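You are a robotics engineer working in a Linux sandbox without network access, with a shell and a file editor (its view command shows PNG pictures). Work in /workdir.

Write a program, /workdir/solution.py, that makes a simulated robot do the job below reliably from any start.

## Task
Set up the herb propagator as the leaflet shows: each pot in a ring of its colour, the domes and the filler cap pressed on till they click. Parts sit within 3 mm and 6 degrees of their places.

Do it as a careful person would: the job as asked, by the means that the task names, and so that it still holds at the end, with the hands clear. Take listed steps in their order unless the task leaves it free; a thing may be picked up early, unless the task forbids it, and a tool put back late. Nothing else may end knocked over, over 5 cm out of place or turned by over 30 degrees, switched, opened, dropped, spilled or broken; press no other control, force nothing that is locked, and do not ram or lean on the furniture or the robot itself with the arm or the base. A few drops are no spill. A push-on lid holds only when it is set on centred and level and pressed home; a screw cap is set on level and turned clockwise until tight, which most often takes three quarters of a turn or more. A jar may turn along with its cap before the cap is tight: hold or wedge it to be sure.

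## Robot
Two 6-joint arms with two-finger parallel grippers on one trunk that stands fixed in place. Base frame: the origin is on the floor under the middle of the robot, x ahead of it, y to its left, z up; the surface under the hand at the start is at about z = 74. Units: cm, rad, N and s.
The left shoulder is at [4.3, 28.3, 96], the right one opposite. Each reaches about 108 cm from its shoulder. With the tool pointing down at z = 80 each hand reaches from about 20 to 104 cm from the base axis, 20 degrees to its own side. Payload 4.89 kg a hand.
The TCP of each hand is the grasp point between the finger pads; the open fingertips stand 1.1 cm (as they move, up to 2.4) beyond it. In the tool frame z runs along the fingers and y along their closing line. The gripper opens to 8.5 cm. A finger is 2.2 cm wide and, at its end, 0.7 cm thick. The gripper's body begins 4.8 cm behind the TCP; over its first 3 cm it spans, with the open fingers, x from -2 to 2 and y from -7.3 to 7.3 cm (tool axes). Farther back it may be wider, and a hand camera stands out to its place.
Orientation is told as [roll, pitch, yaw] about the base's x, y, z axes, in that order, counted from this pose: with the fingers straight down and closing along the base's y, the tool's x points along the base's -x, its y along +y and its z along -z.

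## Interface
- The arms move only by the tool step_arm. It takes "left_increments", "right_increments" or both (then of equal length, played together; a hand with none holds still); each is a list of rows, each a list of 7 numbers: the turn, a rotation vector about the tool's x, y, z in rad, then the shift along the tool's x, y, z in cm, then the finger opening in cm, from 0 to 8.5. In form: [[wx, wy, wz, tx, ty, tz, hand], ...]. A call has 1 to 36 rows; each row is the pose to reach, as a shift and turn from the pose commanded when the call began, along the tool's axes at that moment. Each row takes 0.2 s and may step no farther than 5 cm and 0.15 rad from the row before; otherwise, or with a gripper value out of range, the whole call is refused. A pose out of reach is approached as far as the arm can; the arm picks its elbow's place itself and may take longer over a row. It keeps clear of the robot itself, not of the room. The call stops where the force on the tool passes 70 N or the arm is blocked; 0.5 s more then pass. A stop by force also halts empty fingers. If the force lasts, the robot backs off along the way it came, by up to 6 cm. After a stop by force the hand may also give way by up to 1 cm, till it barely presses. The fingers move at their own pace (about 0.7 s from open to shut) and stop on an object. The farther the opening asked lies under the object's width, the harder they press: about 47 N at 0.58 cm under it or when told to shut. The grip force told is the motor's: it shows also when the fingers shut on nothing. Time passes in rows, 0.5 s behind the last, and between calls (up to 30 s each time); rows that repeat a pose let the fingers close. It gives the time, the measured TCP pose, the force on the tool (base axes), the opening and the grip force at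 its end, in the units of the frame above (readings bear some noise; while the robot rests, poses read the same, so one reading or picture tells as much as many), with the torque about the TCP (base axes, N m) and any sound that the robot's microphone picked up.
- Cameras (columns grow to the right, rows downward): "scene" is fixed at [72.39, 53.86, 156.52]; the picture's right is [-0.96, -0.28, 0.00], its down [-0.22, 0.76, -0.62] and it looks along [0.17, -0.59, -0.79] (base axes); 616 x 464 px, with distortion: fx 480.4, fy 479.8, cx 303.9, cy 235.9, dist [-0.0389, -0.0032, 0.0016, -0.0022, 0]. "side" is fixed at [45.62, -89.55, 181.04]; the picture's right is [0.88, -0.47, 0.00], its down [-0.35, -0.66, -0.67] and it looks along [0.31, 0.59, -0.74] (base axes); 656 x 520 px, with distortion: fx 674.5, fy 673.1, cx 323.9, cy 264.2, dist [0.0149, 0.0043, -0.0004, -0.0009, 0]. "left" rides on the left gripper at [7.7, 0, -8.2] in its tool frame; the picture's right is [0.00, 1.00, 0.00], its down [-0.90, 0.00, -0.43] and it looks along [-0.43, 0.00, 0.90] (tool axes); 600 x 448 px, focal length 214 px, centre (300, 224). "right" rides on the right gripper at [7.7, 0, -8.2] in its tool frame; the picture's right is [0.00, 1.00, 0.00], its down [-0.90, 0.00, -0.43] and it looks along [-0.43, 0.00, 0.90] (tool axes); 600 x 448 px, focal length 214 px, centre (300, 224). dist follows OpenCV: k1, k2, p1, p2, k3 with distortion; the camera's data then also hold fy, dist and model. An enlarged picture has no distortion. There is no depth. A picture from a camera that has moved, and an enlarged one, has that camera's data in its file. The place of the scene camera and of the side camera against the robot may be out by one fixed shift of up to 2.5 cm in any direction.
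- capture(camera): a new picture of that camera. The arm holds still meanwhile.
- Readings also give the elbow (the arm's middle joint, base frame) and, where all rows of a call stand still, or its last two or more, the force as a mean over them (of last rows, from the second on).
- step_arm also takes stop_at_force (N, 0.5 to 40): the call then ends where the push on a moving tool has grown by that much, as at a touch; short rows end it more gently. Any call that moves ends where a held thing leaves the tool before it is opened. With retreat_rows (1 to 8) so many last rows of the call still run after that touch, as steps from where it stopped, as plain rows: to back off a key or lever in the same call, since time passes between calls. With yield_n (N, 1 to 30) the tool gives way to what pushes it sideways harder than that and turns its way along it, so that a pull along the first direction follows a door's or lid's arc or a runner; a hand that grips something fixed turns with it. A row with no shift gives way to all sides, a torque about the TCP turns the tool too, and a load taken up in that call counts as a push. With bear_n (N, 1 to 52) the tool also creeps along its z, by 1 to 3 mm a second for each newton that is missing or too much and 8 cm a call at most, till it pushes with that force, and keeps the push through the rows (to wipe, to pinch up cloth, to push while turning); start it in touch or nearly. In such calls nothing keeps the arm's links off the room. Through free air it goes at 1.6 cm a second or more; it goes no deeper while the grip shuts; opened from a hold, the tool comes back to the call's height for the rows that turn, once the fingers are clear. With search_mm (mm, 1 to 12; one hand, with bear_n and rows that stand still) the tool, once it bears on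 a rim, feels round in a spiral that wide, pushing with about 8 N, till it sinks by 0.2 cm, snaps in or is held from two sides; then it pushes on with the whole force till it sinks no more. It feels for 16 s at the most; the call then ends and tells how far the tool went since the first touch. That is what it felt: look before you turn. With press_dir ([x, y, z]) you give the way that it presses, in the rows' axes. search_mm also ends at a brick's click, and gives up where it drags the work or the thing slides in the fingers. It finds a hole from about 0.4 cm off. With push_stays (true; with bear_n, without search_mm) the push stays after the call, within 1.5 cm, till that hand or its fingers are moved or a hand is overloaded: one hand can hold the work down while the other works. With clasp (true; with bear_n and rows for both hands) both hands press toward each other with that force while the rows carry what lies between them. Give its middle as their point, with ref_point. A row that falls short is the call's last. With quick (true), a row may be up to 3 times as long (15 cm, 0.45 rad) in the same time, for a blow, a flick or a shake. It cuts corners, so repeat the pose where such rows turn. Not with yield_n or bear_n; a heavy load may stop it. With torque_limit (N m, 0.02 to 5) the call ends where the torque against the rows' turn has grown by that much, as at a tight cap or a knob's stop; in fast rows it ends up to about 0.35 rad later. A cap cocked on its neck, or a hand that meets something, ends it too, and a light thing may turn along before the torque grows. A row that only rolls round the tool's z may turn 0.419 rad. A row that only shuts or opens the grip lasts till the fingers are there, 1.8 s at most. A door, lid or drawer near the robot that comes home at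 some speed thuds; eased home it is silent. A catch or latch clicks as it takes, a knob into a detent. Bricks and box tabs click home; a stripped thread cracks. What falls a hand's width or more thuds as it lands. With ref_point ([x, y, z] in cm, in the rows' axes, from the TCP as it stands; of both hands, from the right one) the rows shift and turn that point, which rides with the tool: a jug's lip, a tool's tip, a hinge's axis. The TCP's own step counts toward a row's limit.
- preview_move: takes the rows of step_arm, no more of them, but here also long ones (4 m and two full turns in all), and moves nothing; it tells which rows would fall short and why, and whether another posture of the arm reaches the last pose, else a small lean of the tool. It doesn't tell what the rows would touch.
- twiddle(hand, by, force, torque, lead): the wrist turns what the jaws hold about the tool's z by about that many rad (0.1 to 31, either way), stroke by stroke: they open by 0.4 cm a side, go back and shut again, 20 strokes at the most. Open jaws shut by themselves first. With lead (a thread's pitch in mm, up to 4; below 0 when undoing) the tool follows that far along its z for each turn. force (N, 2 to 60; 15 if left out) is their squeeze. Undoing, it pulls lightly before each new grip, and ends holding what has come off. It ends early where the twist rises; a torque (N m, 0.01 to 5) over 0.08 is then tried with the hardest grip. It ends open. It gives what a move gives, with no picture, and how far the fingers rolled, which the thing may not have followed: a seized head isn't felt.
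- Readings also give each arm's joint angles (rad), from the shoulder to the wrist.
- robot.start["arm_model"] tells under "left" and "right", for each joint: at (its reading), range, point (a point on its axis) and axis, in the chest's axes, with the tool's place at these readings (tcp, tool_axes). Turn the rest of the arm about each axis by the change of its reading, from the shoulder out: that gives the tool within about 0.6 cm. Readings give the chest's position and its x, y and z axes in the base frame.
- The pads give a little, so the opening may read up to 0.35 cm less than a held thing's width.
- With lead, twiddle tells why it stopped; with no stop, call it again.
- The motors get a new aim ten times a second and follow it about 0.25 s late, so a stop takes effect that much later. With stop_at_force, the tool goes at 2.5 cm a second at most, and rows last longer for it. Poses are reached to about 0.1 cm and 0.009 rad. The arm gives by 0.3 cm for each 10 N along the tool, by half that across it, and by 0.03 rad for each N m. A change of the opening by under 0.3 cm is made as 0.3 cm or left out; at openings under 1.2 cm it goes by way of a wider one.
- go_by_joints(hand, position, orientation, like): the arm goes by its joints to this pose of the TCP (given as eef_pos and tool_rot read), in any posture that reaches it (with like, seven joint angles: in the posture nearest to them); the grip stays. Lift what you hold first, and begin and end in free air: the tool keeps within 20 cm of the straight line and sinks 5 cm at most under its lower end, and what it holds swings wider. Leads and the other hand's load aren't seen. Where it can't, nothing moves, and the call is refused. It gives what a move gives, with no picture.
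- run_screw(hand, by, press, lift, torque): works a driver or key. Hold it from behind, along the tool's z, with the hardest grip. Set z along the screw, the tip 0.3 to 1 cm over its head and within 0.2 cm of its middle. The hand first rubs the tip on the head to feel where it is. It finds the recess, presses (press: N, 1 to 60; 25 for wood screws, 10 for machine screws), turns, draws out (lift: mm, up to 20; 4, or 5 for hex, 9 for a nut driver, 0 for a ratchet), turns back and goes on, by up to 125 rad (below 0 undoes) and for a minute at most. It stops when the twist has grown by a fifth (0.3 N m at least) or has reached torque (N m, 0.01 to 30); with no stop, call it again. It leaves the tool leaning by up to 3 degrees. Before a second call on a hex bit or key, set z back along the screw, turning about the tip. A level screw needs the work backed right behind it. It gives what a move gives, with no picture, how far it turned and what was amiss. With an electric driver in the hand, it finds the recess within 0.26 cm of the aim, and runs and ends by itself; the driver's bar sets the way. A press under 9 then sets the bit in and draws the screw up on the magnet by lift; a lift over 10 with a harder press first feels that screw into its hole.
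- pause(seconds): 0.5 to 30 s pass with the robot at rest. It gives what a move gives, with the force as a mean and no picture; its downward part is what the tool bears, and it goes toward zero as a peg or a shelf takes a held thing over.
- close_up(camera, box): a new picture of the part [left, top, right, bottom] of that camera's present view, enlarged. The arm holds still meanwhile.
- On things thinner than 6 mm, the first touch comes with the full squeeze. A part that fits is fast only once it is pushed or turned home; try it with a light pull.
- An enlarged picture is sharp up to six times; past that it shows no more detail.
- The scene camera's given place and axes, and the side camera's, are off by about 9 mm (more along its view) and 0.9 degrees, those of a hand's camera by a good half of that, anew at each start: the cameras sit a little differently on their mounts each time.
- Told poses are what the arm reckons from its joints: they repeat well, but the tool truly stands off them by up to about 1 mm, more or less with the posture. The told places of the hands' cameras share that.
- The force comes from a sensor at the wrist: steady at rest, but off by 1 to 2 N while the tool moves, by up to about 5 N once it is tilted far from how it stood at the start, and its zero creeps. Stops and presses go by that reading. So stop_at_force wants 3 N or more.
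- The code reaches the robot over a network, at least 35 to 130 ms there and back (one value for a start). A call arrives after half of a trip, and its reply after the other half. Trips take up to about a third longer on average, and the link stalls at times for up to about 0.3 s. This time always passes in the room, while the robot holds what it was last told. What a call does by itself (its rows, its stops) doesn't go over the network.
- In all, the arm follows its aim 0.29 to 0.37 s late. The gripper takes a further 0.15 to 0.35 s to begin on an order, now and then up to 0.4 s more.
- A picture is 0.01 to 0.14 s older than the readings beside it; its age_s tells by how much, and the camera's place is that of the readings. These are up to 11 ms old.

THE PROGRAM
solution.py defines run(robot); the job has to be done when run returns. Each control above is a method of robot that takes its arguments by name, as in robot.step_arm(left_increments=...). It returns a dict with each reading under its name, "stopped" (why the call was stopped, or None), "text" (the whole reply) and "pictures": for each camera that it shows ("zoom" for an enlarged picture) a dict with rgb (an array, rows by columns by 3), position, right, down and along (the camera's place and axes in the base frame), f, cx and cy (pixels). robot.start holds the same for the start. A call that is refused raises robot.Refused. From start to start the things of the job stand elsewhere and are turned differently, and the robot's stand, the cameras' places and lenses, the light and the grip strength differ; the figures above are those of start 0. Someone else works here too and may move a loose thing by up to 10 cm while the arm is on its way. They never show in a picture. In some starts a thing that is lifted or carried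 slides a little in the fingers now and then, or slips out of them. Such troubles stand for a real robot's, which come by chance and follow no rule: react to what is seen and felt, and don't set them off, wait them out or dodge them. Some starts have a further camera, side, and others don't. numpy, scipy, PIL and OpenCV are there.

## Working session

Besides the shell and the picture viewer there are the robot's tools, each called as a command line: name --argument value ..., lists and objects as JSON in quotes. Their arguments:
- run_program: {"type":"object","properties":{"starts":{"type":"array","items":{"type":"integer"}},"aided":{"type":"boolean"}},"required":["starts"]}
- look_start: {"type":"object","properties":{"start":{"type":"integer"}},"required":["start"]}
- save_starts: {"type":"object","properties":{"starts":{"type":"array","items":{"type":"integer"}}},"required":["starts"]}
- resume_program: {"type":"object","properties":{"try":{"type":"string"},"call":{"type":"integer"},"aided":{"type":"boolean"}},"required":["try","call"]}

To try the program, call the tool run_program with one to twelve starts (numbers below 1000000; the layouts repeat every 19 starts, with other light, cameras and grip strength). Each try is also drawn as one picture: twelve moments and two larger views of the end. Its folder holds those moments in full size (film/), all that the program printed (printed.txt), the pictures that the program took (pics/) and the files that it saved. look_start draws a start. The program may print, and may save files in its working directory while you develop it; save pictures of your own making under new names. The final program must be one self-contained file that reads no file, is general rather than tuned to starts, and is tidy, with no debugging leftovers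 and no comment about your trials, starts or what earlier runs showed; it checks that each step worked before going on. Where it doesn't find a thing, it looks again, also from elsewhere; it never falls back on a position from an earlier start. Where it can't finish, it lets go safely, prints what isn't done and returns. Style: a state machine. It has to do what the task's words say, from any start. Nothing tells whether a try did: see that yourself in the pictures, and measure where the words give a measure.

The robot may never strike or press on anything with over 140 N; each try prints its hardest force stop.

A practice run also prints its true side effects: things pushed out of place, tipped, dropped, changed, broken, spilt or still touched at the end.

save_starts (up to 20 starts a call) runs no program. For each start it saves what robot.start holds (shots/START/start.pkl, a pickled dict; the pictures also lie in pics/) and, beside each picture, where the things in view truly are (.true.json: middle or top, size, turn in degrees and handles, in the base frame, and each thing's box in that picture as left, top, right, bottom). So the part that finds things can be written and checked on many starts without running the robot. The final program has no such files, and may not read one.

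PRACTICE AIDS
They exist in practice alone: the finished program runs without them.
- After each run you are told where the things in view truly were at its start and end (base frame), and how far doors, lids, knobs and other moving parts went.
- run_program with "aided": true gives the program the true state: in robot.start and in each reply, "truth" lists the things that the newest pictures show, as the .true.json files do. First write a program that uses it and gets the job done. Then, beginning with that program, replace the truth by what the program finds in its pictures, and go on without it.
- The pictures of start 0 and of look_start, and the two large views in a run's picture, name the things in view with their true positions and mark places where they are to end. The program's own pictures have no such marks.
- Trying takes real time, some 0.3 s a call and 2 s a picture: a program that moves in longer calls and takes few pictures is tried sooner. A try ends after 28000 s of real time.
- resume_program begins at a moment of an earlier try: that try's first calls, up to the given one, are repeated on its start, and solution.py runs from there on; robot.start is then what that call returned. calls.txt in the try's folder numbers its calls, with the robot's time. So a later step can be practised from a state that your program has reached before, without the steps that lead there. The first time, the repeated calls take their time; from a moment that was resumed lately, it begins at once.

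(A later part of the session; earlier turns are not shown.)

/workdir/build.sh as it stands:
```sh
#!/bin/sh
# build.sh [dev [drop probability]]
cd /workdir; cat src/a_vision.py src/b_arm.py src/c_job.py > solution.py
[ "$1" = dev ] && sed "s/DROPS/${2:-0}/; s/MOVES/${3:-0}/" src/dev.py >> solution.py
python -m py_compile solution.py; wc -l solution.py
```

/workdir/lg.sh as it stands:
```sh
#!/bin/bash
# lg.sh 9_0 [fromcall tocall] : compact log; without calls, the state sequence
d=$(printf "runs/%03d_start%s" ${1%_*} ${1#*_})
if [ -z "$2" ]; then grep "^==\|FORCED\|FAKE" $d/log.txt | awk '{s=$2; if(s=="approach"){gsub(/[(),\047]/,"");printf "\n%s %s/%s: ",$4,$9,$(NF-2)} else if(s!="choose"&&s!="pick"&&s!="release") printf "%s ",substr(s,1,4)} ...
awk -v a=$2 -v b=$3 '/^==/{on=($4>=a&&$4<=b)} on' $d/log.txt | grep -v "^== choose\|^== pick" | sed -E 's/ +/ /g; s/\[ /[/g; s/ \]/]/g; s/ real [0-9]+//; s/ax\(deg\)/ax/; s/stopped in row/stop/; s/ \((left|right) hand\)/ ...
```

run_program --starts '[42,41,43,44,45,47]' --aided true

```text
start 42: the program ran to its end; ended at 593 s after 493 calls; force stops 0; side effects: none; picture: runs/034_start42/film.png
truly, at the start (base frame, cm): propagator trough middle [84.8, -13.1, 76.1], turned -87.0 degrees; gauge tube middle [83.0, 9.3, 78.2], turned -90.0 degrees; red-tipped float middle [76.0, 9.3, 79.3], turned -90.0 degrees; pot deck middle [88.5, 22.5, 75.8], turned 0.0 degrees; orange basil pot middle [100.2, -38.7, 77.1], turned 169.0 degrees; orange basil pot middle [110.9, -48.0, 76.7], turned 57.0 degrees; yellow parsley pot middle [91.3, -52.1, 77.1], turned -90.0 degrees; yellow parsley pot middle [111.0, -39.2, 76.7], turned -174.0 degrees; purple chive pot middle [84.9, -59.5, 76.7], turned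 -104.0 degrees; purple chive pot middle [90.9, -44.5, 77.1], turned -140.0 degrees; clear dome middle [83.7, -34.9, 76.8], turned -90.0 degrees; clear dome middle [83.7, -43.5, 76.8], turned -90.0 degrees; blue filler cap middle [90.0, 9.3, 75.6], turned -90.0 degrees; clear dome middle [83.7, -52.1, 76.8], turned -90.0 degrees; clear dome middle [76.1, -34.9, 76.8], turned -90.0 degrees; clear dome middle [76.1, -43.5, 76.8], turned -90.0 degrees
truly, at the end (base frame, cm): propagator trough middle [84.8, -13.0, 76.1], turned -87.0 degrees; gauge tube middle [89.1, -24.6, 78.4], turned -28.0 degrees; red-tipped float middle [89.0, -24.6, 79.3], turned 101.0 degrees; pot deck middle [84.9, -13.0, 78.8], turned -87.0 degrees; orange basil pot middle [100.2, -38.7, 77.1], turned 169.0 degrees; orange basil pot middle [110.9, -48.0, 76.7], turned 57.0 degrees; yellow parsley pot middle [91.3, -52.1, 77.1], turned -90.0 degrees; yellow parsley pot middle [111.0, -39.2, 76.7], turned -174.0 degrees; purple chive pot middle [84.9, -59.5, 76.7], turned -104.0 degrees; purple chive pot middle [90.9, -44.5, 77.1], turned -140.0 degrees; clear dome middle [83.7, -34.9, 76.8], turned -90.0 degrees; clear dome middle [83.7, -43.5, 76.8], turned -90.0 degrees; blue filler cap middle [88.2, -2.6, 76.0], turned 23.0 degrees; clear dome middle [83.7, -52.1, 76.8], turned -90.0 degrees; clear dome middle [76.1, -34.9, 76.8], turned -90.0 degrees; clear dome middle [76.1, -43.5, 76.8], turned -90.0 degrees
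Not done: filler cap in FILL; orange pot in the back orange ring; orange pot in the front orange ring; yellow pot in the back yellow ring; yellow pot in the front yellow ring; purple pot in the back purple ring; purple pot in the front purple ring; dome on the pot in the back orange ring; dome on the pot in the front orange ring; dome on the pot in the back yellow ring; dome on the pot in the front yellow ring; dome on the pot in the back purple ring; dome on the pot in the front purple ring
approach:6 grasp:6 carry:6 align:3 insert:3 lost:3 hunt:6 examine:3 check:2 hand_over:1 inspect:1 drops 3 moves 0 sim 593 real 617 calls 493

start 41: the program ran to its end; ended at 267 s after 162 calls; force stops 0; side effects: none; picture: runs/034_start41/film.png
truly, at the start (base frame, cm): propagator trough middle [82.7, -3.4, 76.1], turned -87.0 degrees; gauge tube middle [82.7, 19.5, 78.2], turned -88.0 degrees; red-tipped float middle [75.7, 19.3, 79.3], turned -88.0 degrees; pot deck middle [87.8, 32.9, 75.8], turned 2.0 degrees; orange basil pot middle [90.3, -44.8, 77.1], turned -6.0 degrees; orange basil pot middle [91.3, -33.5, 77.1], turned -90.0 degrees; yellow parsley pot middle [111.1, -29.8, 76.7], turned -138.0 degrees; yellow parsley pot middle [108.2, -42.7, 76.7], turned -145.0 degrees; purple chive pot middle [108.2, -50.6, 76.7], turned -10.0 degrees; purple chive pot middle [91.3, -24.9, 77.1], turned -90.0 degrees; clear dome middle [83.7, -24.9, 76.8], turned -90.0 degrees; clear dome middle [83.7, -33.5, 76.8], turned -90.0 degrees; blue filler cap middle [89.7, 19.7, 75.6], turned -88.0 degrees; clear dome middle [83.7, -42.1, 76.8], turned -90.0 degrees; clear dome middle [76.1, -24.9, 76.8], turned -90.0 degrees; clear dome middle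 [76.1, -33.5, 76.8], turned -90.0 degrees
truly, at the end (base frame, cm): propagator trough middle [82.8, -3.4, 76.1], turned -87.0 degrees; gauge tube middle [87.1, -14.9, 78.4], turned -127.0 degrees; red-tipped float middle [87.1, -15.0, 79.3], turned -114.0 degrees; pot deck middle [82.9, -3.3, 78.8], turned -87.0 degrees; orange basil pot middle [90.3, -44.8, 77.1], turned -6.0 degrees; orange basil pot middle [91.3, -33.5, 77.1], turned -90.0 degrees; yellow parsley pot middle [111.1, -29.8, 76.7], turned -138.0 degrees; yellow parsley pot middle [108.2, -42.7, 76.7], turned -145.0 degrees; purple chive pot middle [108.2, -50.6, 76.7], turned -10.0 degrees; purple chive pot middle [91.3, -24.9, 77.1], turned -90.0 degrees; clear dome middle [83.7, -24.9, 76.8], turned -90.0 degrees; clear dome middle [83.7, -33.5, 76.8], turned -90.0 degrees; blue filler cap middle [79.9, -15.3, 78.2], turned -75.0 degrees; clear dome middle [83.7, -42.1, 76.8], turned -90.0 degrees; clear dome middle [76.1, -24.9, 76.8], turned -90.0 degrees; clear dome middle [76.1, -33.5, 76.8], turned -90.0 degrees
Not done: orange pot in the back orange ring; orange pot in the front orange ring; yellow pot in the back yellow ring; yellow pot in the front yellow ring; purple pot in the back purple ring; purple pot in the front purple ring; dome on the pot in the back orange ring; dome on the pot in the front orange ring; dome on the pot in the back yellow ring; dome on the pot in the front yellow ring; dome on the pot in the back purple ring; dome on the pot in the front purple ring
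approach:6 grasp:6 carry:6 align:4 insert:4 check:3 press:1 check_others:1 lost:2 hunt:2 examine:2 inspect:1 drops 2 moves 0 sim 267 real 278 calls 162

start 43: the program ran to its end; ended at 431 s after 284 calls; force stops 0; side effects: none; picture: runs/034_start43/film.png
truly, at the start (base frame, cm): propagator trough middle [85.0, -3.0, 76.1], turned -90.0 degrees; gauge tube middle [83.0, 19.3, 78.2], turned -90.0 degrees; red-tipped float middle [76.0, 19.3, 79.3], turned -90.0 degrees; pot deck middle [88.5, 32.5, 75.8], turned 0.0 degrees; orange basil pot middle [111.9, -46.1, 76.7], turned 177.0 degrees; orange basil pot middle [95.9, -32.6, 77.1], turned -80.0 degrees; yellow parsley pot middle [90.9, -40.3, 77.1], turned 5.0 degrees; yellow parsley pot middle [106.5, -36.1, 76.7], turned 80.0 degrees; purple chive pot middle [98.9, -42.1, 77.1], turned -90.0 degrees; purple chive pot middle [91.3, -24.9, 77.1], turned -90.0 degrees; clear dome middle [83.7, -24.9, 76.8], turned -90.0 degrees; clear dome middle [83.7, -33.5, 76.8], turned -90.0 degrees; blue filler cap middle [90.0, 19.3, 75.6], turned -90.0 degrees; clear dome middle [83.7, -42.1, 76.8], turned -90.0 degrees; clear dome middle [76.1, -24.9, 76.8], turned -90.0 degrees; clear dome middle [76.1, -33.5, 76.8], turned -90.0 degrees
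truly, at the end (base frame, cm): propagator trough middle [85.0, -3.0, 76.1], turned -89.0 degrees; gauge tube middle [88.8, -14.7, 78.4], turned 25.0 degrees; red-tipped float middle [88.8, -14.7, 79.3], turned -80.0 degrees; pot deck middle [85.0, -2.9, 78.8], turned -89.0 degrees; orange basil pot middle [111.9, -46.1, 76.7], turned 177.0 degrees; orange basil pot middle [95.9, -32.6, 77.1], turned -80.0 degrees; yellow parsley pot middle [90.9, -40.3, 77.1], turned 5.0 degrees; yellow parsley pot middle [106.5, -36.1, 76.7], turned 80.0 degrees; purple chive pot middle [98.9, -42.1, 77.1], turned -90.0 degrees; purple chive pot middle [91.3, -24.9, 77.1], turned -90.0 degrees; clear dome middle [83.7, -24.9, 76.8], turned -90.0 degrees; clear dome middle [83.7, -33.5, 76.8], turned -90.0 degrees; blue filler cap middle [81.6, -14.7, 78.2], turned -76.0 degrees; clear dome middle [83.7, -42.1, 76.8], turned -90.0 degrees; clear dome middle [76.1, -24.9, 76.8], turned -90.0 degrees; clear dome middle [76.1, -33.5, 76.8], turned -90.0 degrees
Not done: orange pot in the back orange ring; orange pot in the front orange ring; yellow pot in the back yellow ring; yellow pot in the front yellow ring; purple pot in the back purple ring; purple pot in the front purple ring; dome on the pot in the back orange ring; dome on the pot in the front orange ring; dome on the pot in the back yellow ring; dome on the pot in the front yellow ring; dome on the pot in the back purple ring; dome on the pot in the front purple ring
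approach:7 grasp:7 carry:7 align:4 insert:4 lost:3 hunt:4 examine:4 check:3 press:1 check_others:1 hand_over:1 inspect:1 drops 3 moves 0 sim 430 real 462 calls 284

start 44: the program ran to its end; ended at 265 s after 163 calls; force stops 0; side effects: none; picture: runs/034_start44/film.png
truly, at the start (base frame, cm): propagator trough middle [84.4, -2.9, 76.1], turned -89.0 degrees; gauge tube middle [83.0, 19.3, 78.2], turned -90.0 degrees; red-tipped float middle [76.0, 19.3, 79.3], turned -90.0 degrees; pot deck middle [88.5, 32.5, 75.8], turned 0.0 degrees; orange basil pot middle [102.3, -34.5, 77.1], turned -68.0 degrees; orange basil pot middle [95.4, -31.0, 77.1], turned 179.0 degrees; yellow parsley pot middle [91.3, -42.1, 77.1], turned -90.0 degrees; yellow parsley pot middle [98.9, -24.9, 77.1], turned -90.0 degrees; purple chive pot middle [94.5, -49.6, 76.7], turned 91.0 degrees; purple chive pot middle [91.3, -24.9, 77.1], turned -90.0 degrees; clear dome middle [83.7, -24.9, 76.8], turned -90.0 degrees; clear dome middle [83.7, -33.5, 76.8], turned -90.0 degrees; blue filler cap middle [90.0, 19.3, 75.6], turned -90.0 degrees; clear dome middle [83.7, -42.1, 76.8], turned -90.0 degrees; clear dome middle [76.1, -24.9, 76.8], turned -90.0 degrees; clear dome middle [76.1, -33.5, 76.8], turned -90.0 degrees
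truly, at the end (base frame, cm): propagator trough middle [84.4, -2.9, 76.1], turned -89.0 degrees; gauge tube middle [88.2, -14.6, 78.4], turned -121.0 degrees; red-tipped float middle [88.3, -14.5, 79.3], turned -112.0 degrees; pot deck middle [84.4, -2.9, 78.8], turned -90.0 degrees; orange basil pot middle [102.3, -34.5, 77.1], turned -68.0 degrees; orange basil pot middle [95.4, -31.0, 77.1], turned 179.0 degrees; yellow parsley pot middle [91.3, -42.1, 77.1], turned -90.0 degrees; yellow parsley pot middle [98.9, -24.9, 77.1], turned -90.0 degrees; purple chive pot middle [94.5, -49.6, 76.7], turned 91.0 degrees; purple chive pot middle [91.3, -24.9, 77.1], turned -90.0 degrees; clear dome middle [83.7, -24.9, 76.8], turned -90.0 degrees; clear dome middle [83.7, -33.5, 76.8], turned -90.0 degrees; blue filler cap middle [80.9, -14.7, 78.2], turned 150.0 degrees; clear dome middle [83.7, -42.1, 76.8], turned -90.0 degrees; clear dome middle [76.1, -24.9, 76.8], turned -90.0 degrees; clear dome middle [76.1, -33.5, 76.8], turned -90.0 degrees
Not done: orange pot in the back orange ring; orange pot in the front orange ring; yellow pot in the back yellow ring; yellow pot in the front yellow ring; purple pot in the back purple ring; purple pot in the front purple ring; dome on the pot in the back orange ring; dome on the pot in the front orange ring; dome on the pot in the back yellow ring; dome on the pot in the front yellow ring; dome on the pot in the back purple ring; dome on the pot in the front purple ring
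approach:6 grasp:6 carry:6 align:4 insert:4 check:3 press:1 check_others:1 lost:2 hunt:2 examine:2 inspect:1 drops 2 moves 0 sim 265 real 276 calls 163

start 45: the program ran to its end; ended at 455 s after 255 calls; force stops 0; side effects: none; picture: runs/034_start45/film.png
truly, at the start (base frame, cm): propagator trough middle [83.3, -3.3, 76.1], turned -88.0 degrees; gauge tube middle [82.8, 19.9, 78.2], turned -86.0 degrees; red-tipped float middle [75.8, 19.5, 79.3], turned -86.0 degrees; pot deck middle [87.4, 33.4, 75.8], turned 4.0 degrees; orange basil pot middle [108.4, -24.5, 76.7], turned 145.0 degrees; orange basil pot middle [92.5, -35.0, 77.1], turned 1.0 degrees; yellow parsley pot middle [98.1, -49.4, 76.7], turned 126.0 degrees; yellow parsley pot middle [98.9, -24.9, 77.1], turned -90.0 degrees; purple chive pot middle [106.9, -48.8, 76.7], turned -176.0 degrees; purple chive pot middle [91.3, -24.9, 77.1], turned -90.0 degrees; clear dome middle [83.7, -24.9, 76.8], turned -90.0 degrees; clear dome middle [83.7, -33.5, 76.8], turned -90.0 degrees; blue filler cap middle [89.7, 20.4, 75.6], turned -86.0 degrees; clear dome middle [83.7, -42.1, 76.8], turned -90.0 degrees; clear dome middle [76.1, -24.9, 76.8], turned -90.0 degrees; clear dome middle [76.1, -33.5, 76.8], turned -90.0 degrees
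truly, at the end (base frame, cm): propagator trough middle [83.4, -3.3, 76.1], turned -88.0 degrees; gauge tube middle [87.4, -14.9, 78.4], turned 120.0 degrees; red-tipped float middle [87.4, -14.8, 79.3], turned -65.0 degrees; pot deck middle [83.4, -3.3, 78.8], turned -88.0 degrees; orange basil pot middle [108.4, -24.5, 76.7], turned 145.0 degrees; orange basil pot middle [92.5, -35.0, 77.1], turned 1.0 degrees; yellow parsley pot middle [98.1, -49.4, 76.7], turned 126.0 degrees; yellow parsley pot middle [98.9, -24.9, 77.1], turned -90.0 degrees; purple chive pot middle [106.9, -48.8, 76.7], turned -176.0 degrees; purple chive pot middle [91.3, -24.9, 77.1], turned -90.0 degrees; clear dome middle [83.7, -24.9, 76.8], turned -90.0 degrees; clear dome middle [83.7, -33.5, 76.8], turned -90.0 degrees; blue filler cap middle [80.2, -15.2, 78.2], turned 90.0 degrees; clear dome middle [83.7, -42.1, 76.8], turned -90.0 degrees; clear dome middle [76.1, -24.9, 76.8], turned -90.0 degrees; clear dome middle [76.1, -33.5, 76.8], turned -90.0 degrees
Not done: orange pot in the back orange ring; orange pot in the front orange ring; yellow pot in the back yellow ring; yellow pot in the front yellow ring; purple pot in the back purple ring; purple pot in the front purple ring; dome on the pot in the back orange ring; dome on the pot in the front orange ring; dome on the pot in the back yellow ring; dome on the pot in the front yellow ring; dome on the pot in the back purple ring; dome on the pot in the front purple ring
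approach:8 grasp:8 carry:11 align:8 insert:8 lost:3 hunt:3 examine:7 hand_over:1 check:3 press:1 check_others:1 put_down:1 inspect:2 drops 3 moves 0 sim 455 real 502 calls 255

start 47: the program ran to its end; ended at 333 s after 192 calls; force stops 0; side effects: none; picture: runs/034_start47/film.png
truly, at the start (base frame, cm): propagator trough middle [85.0, -3.0, 76.1], turned -90.0 degrees; gauge tube middle [83.0, 19.3, 78.2], turned -90.0 degrees; red-tipped float middle [76.0, 19.3, 79.3], turned -90.0 degrees; pot deck middle [88.5, 32.5, 75.8], turned 0.0 degrees; orange basil pot middle [112.1, -26.0, 76.7], turned 16.0 degrees; orange basil pot middle [93.7, -32.9, 77.1], turned -121.0 degrees; yellow parsley pot middle [84.5, -51.1, 76.7], turned -146.0 degrees; yellow parsley pot middle [97.8, -24.2, 77.1], turned -90.0 degrees; purple chive pot middle [102.4, -49.4, 76.7], turned 104.0 degrees; purple chive pot middle [90.2, -24.2, 77.1], turned -90.0 degrees; clear dome middle [82.6, -24.2, 76.8], turned -90.0 degrees; clear dome middle [82.6, -32.8, 76.8], turned -90.0 degrees; blue filler cap middle [90.0, 19.3, 75.6], turned -90.0 degrees; clear dome middle [82.6, -41.4, 76.8], turned -90.0 degrees; clear dome middle [75.0, -24.2, 76.8], turned -90.0 degrees; clear dome middle [75.0, -32.8, 76.8], turned -90.0 degrees
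truly, at the end (base frame, cm): propagator trough middle [85.0, -2.9, 76.1], turned -90.0 degrees; gauge tube middle [85.9, 1.6, 81.6], turned -90.0 degrees; red-tipped float middle [76.0, 19.3, 79.3], turned -90.0 degrees; pot deck middle [85.1, -2.9, 78.8], turned -90.0 degrees; orange basil pot middle [112.1, -26.0, 76.7], turned 16.0 degrees; orange basil pot middle [93.7, -32.9, 77.1], turned -121.0 degrees; yellow parsley pot middle [84.5, -51.1, 76.7], turned -146.0 degrees; yellow parsley pot middle [97.8, -24.2, 77.1], turned -90.0 degrees; purple chive pot middle [102.4, -49.4, 76.7], turned 104.0 degrees; purple chive pot middle [90.2, -24.2, 77.1], turned -90.0 degrees; clear dome middle [82.6, -24.2, 76.8], turned -90.0 degrees; clear dome middle [82.6, -32.8, 76.8], turned -90.0 degrees; blue filler cap middle [81.5, -14.7, 78.2], turned 145.0 degrees; clear dome middle [82.6, -41.4, 76.8], turned -90.0 degrees; clear dome middle [75.0, -24.2, 76.8], turned -90.0 degrees; clear dome middle [75.0, -32.8, 76.8], turned -90.0 degrees
Not done: orange pot in the back orange ring; orange pot in the front orange ring; yellow pot in the back yellow ring; yellow pot in the front yellow ring; purple pot in the back purple ring; purple pot in the front purple ring; dome on the pot in the back orange ring; dome on the pot in the front orange ring; dome on the pot in the back yellow ring; dome on the pot in the front yellow ring; dome on the pot in the back purple ring; dome on the pot in the front purple ring; gauge tube in LEVEL; float in the gauge tube
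approach:4 grasp:4 carry:4 align:2 insert:2 lost:2 hunt:5 examine:11 hand_over:1 check:1 press:1 check_others:1 inspect:1 drops 2 moves 0 sim 333 real 372 calls 192
```

```bash
cd /workdir; for s in 42 47 45 43; do echo "--- $s"; grep FORCED runs/034_start$s/log.txt; ./lg.sh 34_$s; done; grep -n "^== lost\|^== hunt\|^== examine" runs/034_start47/log.txt | cut -c1-70
```

```text
--- 42
      FORCED DROP filler cap 0.38890398608309645 12
      FORCED DROP gauge tube 0 6.463289495511194
      FORCED DROP float 0.2148011170441469 12
find find 
19 deck/the: gras carr alig inse chec cali 
50 filler/in: gras carr DROP lost hunt exam hunt hunt hunt 
392 gauge/in: gras carr DROP lost hunt exam 
433 float/gauge: gras carr DROP lost hunt exam 
458 float/gauge: gras hand carr alig inse chec insp fini 

--- 47
      FORCED DROP filler cap 0 9.484769596977618
      FORCED DROP gauge tube 0.524793017626365 12
find find 
19 deck/the: gras carr alig inse chec cali 
50 filler/in: gras carr DROP lost hunt exam 
74 filler/in: gras hand carr alig inse chec pres chec 
104 gauge/in: gras carr DROP lost hunt exam exam exam exam hunt exam exam exam exam hunt exam hunt exam insp fini 

--- 45
      FORCED DROP filler cap 0 5.457760305034265
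      FORCED DROP gauge tube 0 4.871861226905061
      FORCED DROP float 0.4686369274621554 12
find find 
19 deck/the: gras carr alig inse chec cali 
50 filler/in: gras carr DROP lost hunt exam 
75 filler/in: gras hand carr alig inse chec pres chec 
106 gauge/in: gras carr DROP lost hunt exam 
131 gauge/in: gras carr alig inse carr alig inse carr alig inse carr alig inse put_ insp exam exam exam exam 
208 float/gauge: gras carr DROP lost hunt exam 
233 float/gauge: gras carr alig inse chec insp fini 

--- 43
      FORCED DROP filler cap 0 9.5813225531626
      FORCED DROP gauge tube 0.18570753380190175 12
      FORCED DROP float 0.5102267516817922 12
find find 
19 deck/the: gras carr alig inse chec cali 
50 filler/in: gras carr DROP lost hunt exam 
97 gauge/in: gras carr DROP lost hunt exam 
122 gauge/in: gras hand carr alig inse chec 
147 float/gauge: gras carr DROP lost hunt exam hunt exam 
261 float/gauge: gras carr alig inse chec insp fini 

98:== lost call 61 t 106 real 111 ('filler cap', 'in FILL', 1)
100:== hunt call 62 t 108 real 112 ('filler cap', 'in FILL', 1)
105:== examine call 68 t 109 real 117 ('filler cap', 'in FILL', 1)
190:== lost call 115 t 209 real 227 ('gauge tube', 'in LEVEL', 1)
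192:== hunt call 116 t 210 real 228 ('gauge tube', 'in LEVEL', 1)
197:== examine call 123 t 221 real 237 ('gauge tube', 'in LEVEL', 1)
212:== examine call 130 t 230 real 250 ('gauge tube', 'in LEVEL', 1)
215:== examine call 130 t 230 real 250 ('gauge tube', 'in LEVEL', 1)
218:== examine call 130 t 230 real 250 ('gauge tube', 'in LEVEL', 1)
222:== hunt call 130 t 230 real 250 None
225:== examine call 136 t 237 real 258 None
239:== examine call 142 t 246 real 271 None
242:== examine call 142 t 246 real 271 None
256:== examine call 148 t 262 real 290 None
271:== hunt call 154 t 278 real 309 None
274:== examine call 160 t 286 real 317 None
289:== hunt call 166 t 294 real 331 None
294:== examine call 179 t 310 real 347 None
```

```bash
cd /workdir && c() { sed -E 's/ +/ /g; s/\[ /[/g; s/ \]/]/g; s/ real [0-9]+//; s/ax\(deg\)/ax/' | cut -c1-175; }; sed -n 190,211p runs/034_start47/log.txt | c; sed -n 225,238p runs/034_start47/log.txt | c | head -9; echo ----45; ./lg.sh 34_45 131 176 175 | grep -v "^ #.*\(2\|3\|4\|5\)rows" | head -48
```

```text
== lost call 115 t 209 ('gauge tube', 'in LEVEL', 1)
 #116 210s r 3rows [84.75 1.37 98.5] [-0. 0.5 -2.88] F [0.2, 0.4, 0.7] gap 2.64 0.1 
== hunt call 116 t 210 ('gauge tube', 'in LEVEL', 1)
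 #117 218s r 36rows [80.51 -2.79 94.21] [0.35 0.22 -1.44] F [0.0, 0.2, 0.8] gap 8.52 0.1 
 #118 221s r 8rows [79.73 -3.51 93.43] [-0. 0.4 -2.36] F [0.1, 0.7, 0.8] gap 8.52 0.1 
 fit66 deck p44 s0.96 [85.15 -2.82 77.86] d [-0.01 0.06 -0.02] ax [-0. -0.1] yaw -89.85 ERR [0.04 0.08 0.11] tilt 0 yaw -90.0 
== choose call 123 t 221 ('gauge tube', 'in LEVEL', 1)
== examine call 123 t 221 ('gauge tube', 'in LEVEL', 1)
 clues [('gauge tube', [85.8, 2.5, 76.6]), ('gauge tube', [85.8, 2.5, 76.6]), ('gauge tube', [85.8, 2.2, 76.6]), ('gauge tube', [85.8, 2.2, 76.6])]
 #124 224s r 10rows [82.6 -2.86 91.03] [0.4 0.2 -1.17] F [-0.5, 0.4, 0.8] gap 8.52 0.0 
 #126 228s r 13rows [83.04 0.59 90.97] [-0. 0. -2.35] F [-0.5, -1.0, -0.1] gap 8.52 0.1 
 #128 230s r 7rows [78.85 -4.26 91.08] [-0.01 0.75 -2.37] F [0.5, 0.9, 0.8] gap 8.52 0.0 
 fit67 deck p52 s0.95 [85.17 -2.84 77.87] d [0.02 -0.01 -0.02] ax [-0. -0.1] yaw -89.86 ERR [0.07 0.06 0.12] tilt 0 yaw -90.0 
 fit68 gauge tube p51 s0.15 [84.79 -0.1 78.68] d [-0.26 0.36 0.63] ax [-50. 6.] [0 0 11]/[0 0 67] ERR [-4.42 -1.3 -4.74] tilt 0 
 fit69 gauge tube p51 s0.40 [85.66 2.22 75.94] d [0. 0. 0.] ax [-47.7 -26.3] [17 0 0]/[19 17 0] ERR [-3.41 -1.12 -4.49] tilt 0 
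 fit70 gauge tube p51 s0.31 [78.37 0.9 75.44] d [0.08 0.84 0.18] ax [52.5 -10.5] [0 10 0]/[0 26 0] ERR [-4.05 -1.4 -4.81] tilt 0 
 fit71 gauge tube p51 s0.23 [80.2 -2.31 75.1] d [0.4 -0.2 -0.36] ax [43. 29.4] [0 7 0]/[0 25 0] ERR [-2.85 -1.96 -4.91] tilt 0 
 fit72 gauge tube p51 s0.00 [86.35 -0.56 75.57] d [0.15 0.62 -0.73] ax [-54.3 6.9] [0 0 0]/[0 2 0] ERR [-3.15 -1.7 -4.9] tilt 0 
 fit73 gauge tube p51 s0.00 [86.33 -0.66 75.57] d [0.16 0.49 -0.6] ax [-54. 8.1] [0 0 0]/[0 4 0] ERR [-3.15 -1.72 -4.88] tilt 0 
 fit74 gauge tube p51 s0.15 [80.61 8.97 79.28] d [-0.08 -0.06 0.] ax [29.3 -43.] [14 0 0]/[31 0 57] ERR [-3.35 4.51 -3.91] tilt 0 
 fit75 gauge tube p51 s0.11 [79.04 -1.11 74.59] d [-0.12 0.19 0.15] ax [40.1 18.9] [0 10 0]/[0 81 0] ERR [-4.2 -1.46 -4.61] tilt 0 
== choose call 130 t 230 ('gauge tube', 'in LEVEL', 1)
== examine call 136 t 237 None
 clues [('gauge tube', [83.0, -42.2, 76.6]), ('gauge tube', [83.0, -42.2, 76.6]), ('gauge tube', [74.8, -42.2, 76.6]), ('gauge tube', [74.8, -33.0, 76.6])]
 #137 241s r 9rows [77.59 -45.4 91.12] [0.4 0.2 -1.67] F [0.0, 0.1, 1.0] gap 8.52 0.0 
 #139 244s r 13rows [81.77 -42.58 90.93] [0. 0. -2.87] F [-0.4, 0.1, 0.7] gap 8.52 0.1 
 #141 246s r 7rows [73.62 -44.7 91.12] [0.01 0.75 -2.87] F [0.3, 0.4, 0.8] gap 8.52 0.1 
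 fit76 gauge tube p60 s0.27 [84.5 -40.44 75.84] d [0.11 -0.25 0.18] ax [-36.1 -8.1] [16 28 28]/[106 86 66] ERR [-3.79 -42.58 -2.86] tilt 0 
 fit77 gauge tube p60 s0.25 [79.21 -41.16 79.05] d [-0.03 -0.16 0.07] ax [56.9 6.7] [38 16 28]/[106 110 106] ERR [-2.91 -42.32 -2.59] tilt 0 
 fit78 gauge tube p60 s0.21 [80.04 -43.68 79.36] d [0.07 -0.09 0.05] ax [48.7 29.9] [40 6 22]/[105 111 108] ERR [-2.62 -43.29 -2.47] tilt 0 
 fit79 gauge tube p60 s0.23 [79.75 -41.15 80.9] d [0.02 -0.04 -0.06] ax [45. -13.4] [28 11 29]/[109 88 93] ERR [-3.17 -43.64 -2.88] tilt 0 
----45
== approach call 131 t 234 ('gauge tube', 'in LEVEL', 1)
 grip left cost 1.54 pick [0.05 -0.62 -1.96] put [0 1. -3.02] [80.43 21.66 75.79] lean 93 
 #132 245s l 16rows [82.99 28.66 88.15] [0.04 -0.62 -1.95] F [-1.0, 0.9, -1.3] gap 3.0 0.1 
 fit68 gauge tube p53 s0.64 [80.38 21.58 75.77] d [-0.05 -0.08 -0.02] ax [19.9 53.6] [35 22 6]/[36 32 24] ERR [-0.01 0.03 0.01] tilt 95 
== grasp call 135 t 247 ('gauge tube', 'in LEVEL', 1)
 #136 252s l 20rows [82.91 28.61 77.31] [0.04 -0.64 -1.95] F [-0.6, 1.4, -1.3] gap 3.0 0.0 
 fit69 gauge tube p54 s0.75 [80.29 21.47 75.75] d [-0.09 -0.11 -0.01] ax [20. 53.6] [33 24 0]/[34 25 11] ERR [-0.08 -0.08 -0.01] tilt 95 
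 #138 254s l 1rows [82.91 28.61 77.32] [0.04 -0.64 -1.95] F [-0.7, 1.5, -1.3] gap 1.66 47.5 
== carry call 138 t 254 ('gauge tube', 'in LEVEL', 2)
 #139 256s l 6rows [82.86 28.61 89.23] [0.04 -0.64 -1.95] F [-0.8, 1.5, -2.1] gap 1.66 46.8 
 #140 260s l 19rows [85.53 -15.31 93.82] [-0.01 1. -3.02] F [-4.9, -1.4, -0.2] gap 1.66 46.8 
 #141 264s l 8rows [85.54 -15.24 87.33] [-0.01 1. -3.02] F [-5.1, -1.5, 0.4] gap 1.66 47.1 
== align call 141 t 264 ('gauge tube', 'in LEVEL', 2)
 fit70 deck p55 s0.97 [83.56 -3.27 77.89] d [0.04 0.08 0.04] ax [0. -0.1] yaw -88.07 ERR [0.06 0.03 0.14] tilt 0 yaw -88.0 
 fit71 gauge tube p56 s0.65 [87.66 -14.88 79.92] d [0.03 0.03 0.05] ax [-0.4 -0.4] [13 19 0]/[13 19 11] ERR [0.13 0.09 0.02] tilt 0 
== insert call 143 t 264 ('gauge tube', 'in LEVEL', 2)
 #144 266s l 16rows [85.4 -15.23 85.19] [0. 0.99 -3.01] F [-4.6, -2.1, 0.6] gap 1.66 48.1 ['stop 10: touch
== carry call 145 t 268 ('gauge tube', 'in LEVEL', 2)
== align call 148 t 272 ('gauge tube', 'in LEVEL', 2)
 fit72 deck p57 s0.97 [83.56 -3.27 77.91] d [0 0 0.05] ax [0. -0.1] yaw -88.09 ERR [0.06 0.02 0.16] tilt 0 yaw -88.0 
 fit73 gauge tube p58 s0.55 [87.67 -14.9 79.62] d [0.08 0.04 -0.29] ax [-0.9 -0.4] [13 10 0]/[13 14 9] ERR [0.21 0.07 -0.28] tilt 1 
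 fit74 gauge tube p58 s0.44 [84.9 -15.28 80.08] d [-0.13 -0.04 -0.1] ax [22.2 2.5] [0 7 0]/[1 9 0] ERR [-1.03 -0.12 -0.12] tilt 1 
 fit75 gauge tube p58 s0.50 [85.2 -15.23 79.49] d [0.17 0.01 0.] ax [22. 2.4] [1 9 0]/[4 10 0] ERR [-0.74 -0.07 -0.71] tilt 1 
 fit76 gauge tube p58 s0.42 [86.36 -15.08 79.8] d [0.06 0.01 -0.12] ax [10.9 1.2] [3 14 0]/[14 14 6] ERR [-0.31 0. -0.17] tilt 1 
 fit77 gauge tube p58 s0.41 [86.49 -15.12 79.13] d [0.19 -0.03 -0.09] ax [11.1 1.2] [3 13 0]/[14 14 5] ERR [-0.17 -0.04 -0.84] tilt 1 
 fit78 gauge tube p58 s0.60 [87.67 -14.92 79.68] d [0.07 0.02 -0.24] ax [-0.9 -0.5] [13 12 0]/[13 14 9] ERR [0.2 0.05 -0.22] tilt 1 
 fit79 gauge tube p58 s0.58 [87.67 -14.88 79.24] d [0.07 0.06 0.02] ax [0.5 -0.2] [13 12 0]/[13 13 11] ERR [0.3 0.1 -0.66] tilt 1 
 fit80 gauge tube p58 s0.76 [89.51 -14.68 80.04] d [0.65 0.11 -0.13] ax [-14.4 -2.] [9 20 0]/[12 20 0] ERR [1.16 0.19 0.01] tilt 1 
 fit81 gauge tube p58 s0.56 [89.1 -14.79 79.52] d [0.24 0. 0.06] ax [-11.1 -1.4] [5 14 0]/[13 15 0] ERR [0.96 0.12 -0.45] tilt 1 
 fit82 gauge tube p58 s0.41 [90.4 -14.61 80.61] d [0.34 0.04 -0.05] ax [-21.6 -2.8] [6 10 0]/[23 10 0] ERR [1.57 0.2 0.43] tilt 1 
 fit83 gauge tube p58 s0.32 [90.51 -14.54 80.1] d [0.45 0.1 0.14] ax [-21.1 -2.7] [7 4 0]/[24 4 0] ERR [1.71 0.27 -0.07] tilt 1 
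== insert call 150 t 272 ('gauge tube', 'in LEVEL', 2)
== carry call 152 t 276 ('gauge tube', 'in LEVEL', 2)
== align call 155 t 281 ('gauge tube', 'in LEVEL', 2)
 fit84 deck p59 s0.97 [83.54 -3.25 77.9] d [-0.02 0.02 0.05] ax [0 -0.1] yaw -88.12 ERR [0.04 0.05 0.15] tilt 0 yaw -88.0 
 fit85 gauge tube p60 s0.64 [87.43 -14.92 79.85] d [-0.14 -0.05 -0.05] ax [1.3 0] [12 13 4]/[13 15 11] ERR [0.12 0.08 -0.35] tilt 3 
== insert call 157 t 281 ('gauge tube', 'in LEVEL', 2)
 #158 284s l 16rows [85.41 -15.18 85.18] [0.01 1. -3.02] F [-4.5, -2.0, 0.8] gap 1.66 47.3 ['stop 10: touch
== carry call 159 t 285 ('gauge tube', 'in LEVEL', 2)
== align call 162 t 290 ('gauge tube', 'in LEVEL', 2)
 fit86 deck p61 s0.97 [83.57 -3.28 77.86] d [0.03 -0.03 0.] ax [0 -0.1] yaw -88.12 ERR [0.07 0.02 0.11] tilt 0 yaw -88.0 
 fit87 gauge tube p62 s0.53 [87.54 -14.87 79.9] d [-0.02 -0.02 -0.03] ax [0.2 0] [12 11 0]/[13 13 11] ERR [0.25 0.03 -0.4] tilt 2 
 fit88 gauge tube p62 s0.61 [85.01 -15.22 80.2] d [0.15 -0.03 -0.02] ax [22.1 2.6] [0 17 0]/[3 19 0] ERR [-0.82 -0.14 -0.4] tilt 2 
 fit89 gauge tube p62 s0.41 [85.27 -15.13 79.68] d [0.4 0.05 0.16] ax [21.9 2.6] [0 13 0]/[8 17 1] ERR [-0.58 -0.06 -0.91] tilt 2 
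 fit90 gauge tube p62 s0.48 [86.35 -15.06 79.79] d [0.16 -0.04 -0.15] ax [10.9 1.3] [3 17 0]/[14 18 4] ERR [-0.22 -0.08 -0.58] tilt 2 
 fit91 gauge tube p62 s0.37 [86.4 -14.99 79.45] d [0.2 0.03 0.21] ax [11.6 1.4] [4 10 1]/[14 13 8] ERR [-0.13 0. -0.93] tilt 2 
 fit92 gauge tube p62 s0.59 [87.54 -14.87 79.95] d [-0.02 -0.02 0.02] ax [0. -0.1] [11 16 0]/[12 17 11] ERR [0.24 0.02 -0.35] tilt 2 
 fit93 gauge tube p62 s0.55 [87.55 -14.84 79.61] d [-0.01 0. 0.38] ax [1.1 0.1] [12 12 0]/[14 12 12] ERR [0.32 0.06 -0.69] tilt 2 
```

View /workdir/runs/034_start47/film.png

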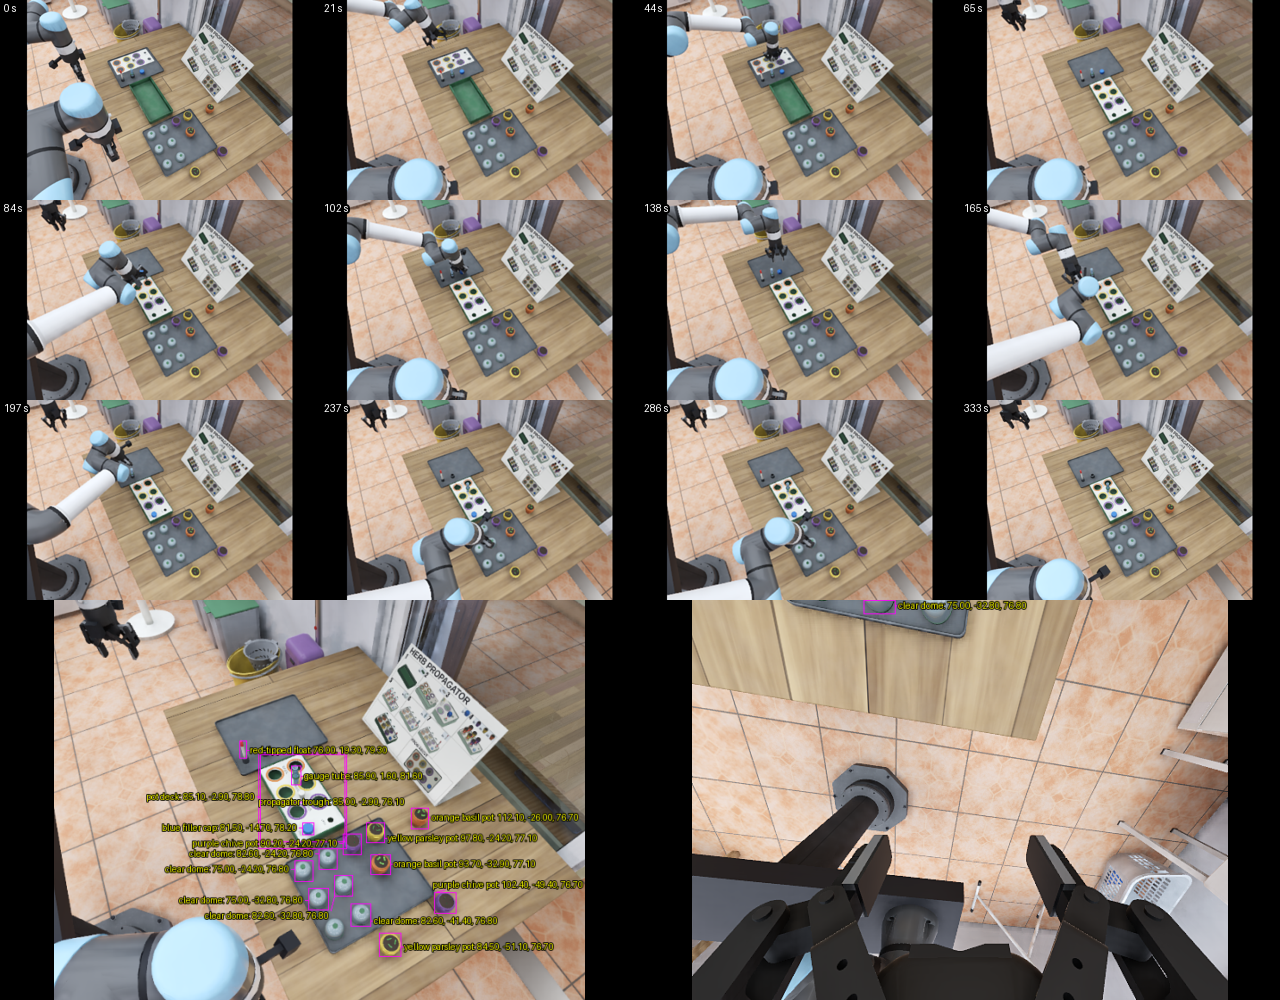

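```bash
cd /workdir && ./build.sh && awk 'length>120' solution.py | wc -l; (python -m pyflakes solution.py 2>&1 || true) | head; grep -nE "truth|open\(|pickle|import (os|json|time|sys)|DROP|#.*(run|start|trial)" solution.py | head; (python g8.py 0 1 2 3 4 5 6 7 8 9 > /tmp/a.txt 2>&1) & (python g8.py 10 11 12 13 14 15 16 17 18 > /tmp/b.txt 2>&1); wait; cat /tmp/a.txt /tmp/b.txt | awk '/^==/{if(n)printf "%s:%d:%s ",k,n,last; k=$2; n=0; next} /cost/{n++; next} {last=$0} END{printf "%s:%d:%s\n",k,n,last}'; mkdir -p bak/v35 && cp src/*.py bak/v35/ && cp solution.py bak/v35/solution_clean.py
```

```text
1913 solution.py
0
python3.13: No module named pyflakes
0:16:inspect 1:16:inspect 2:16:inspect 3:16:inspect 4:16:inspect 5:16:inspect 6:16:inspect 7:16:inspect 8:16:inspect 9:16:inspect 10:16:inspect 11:16:inspect 12:16:inspect 13:16:inspect 14:16:inspect 15:16:inspect 16:16:inspect 17:16:inspect 18:16:inspect
```

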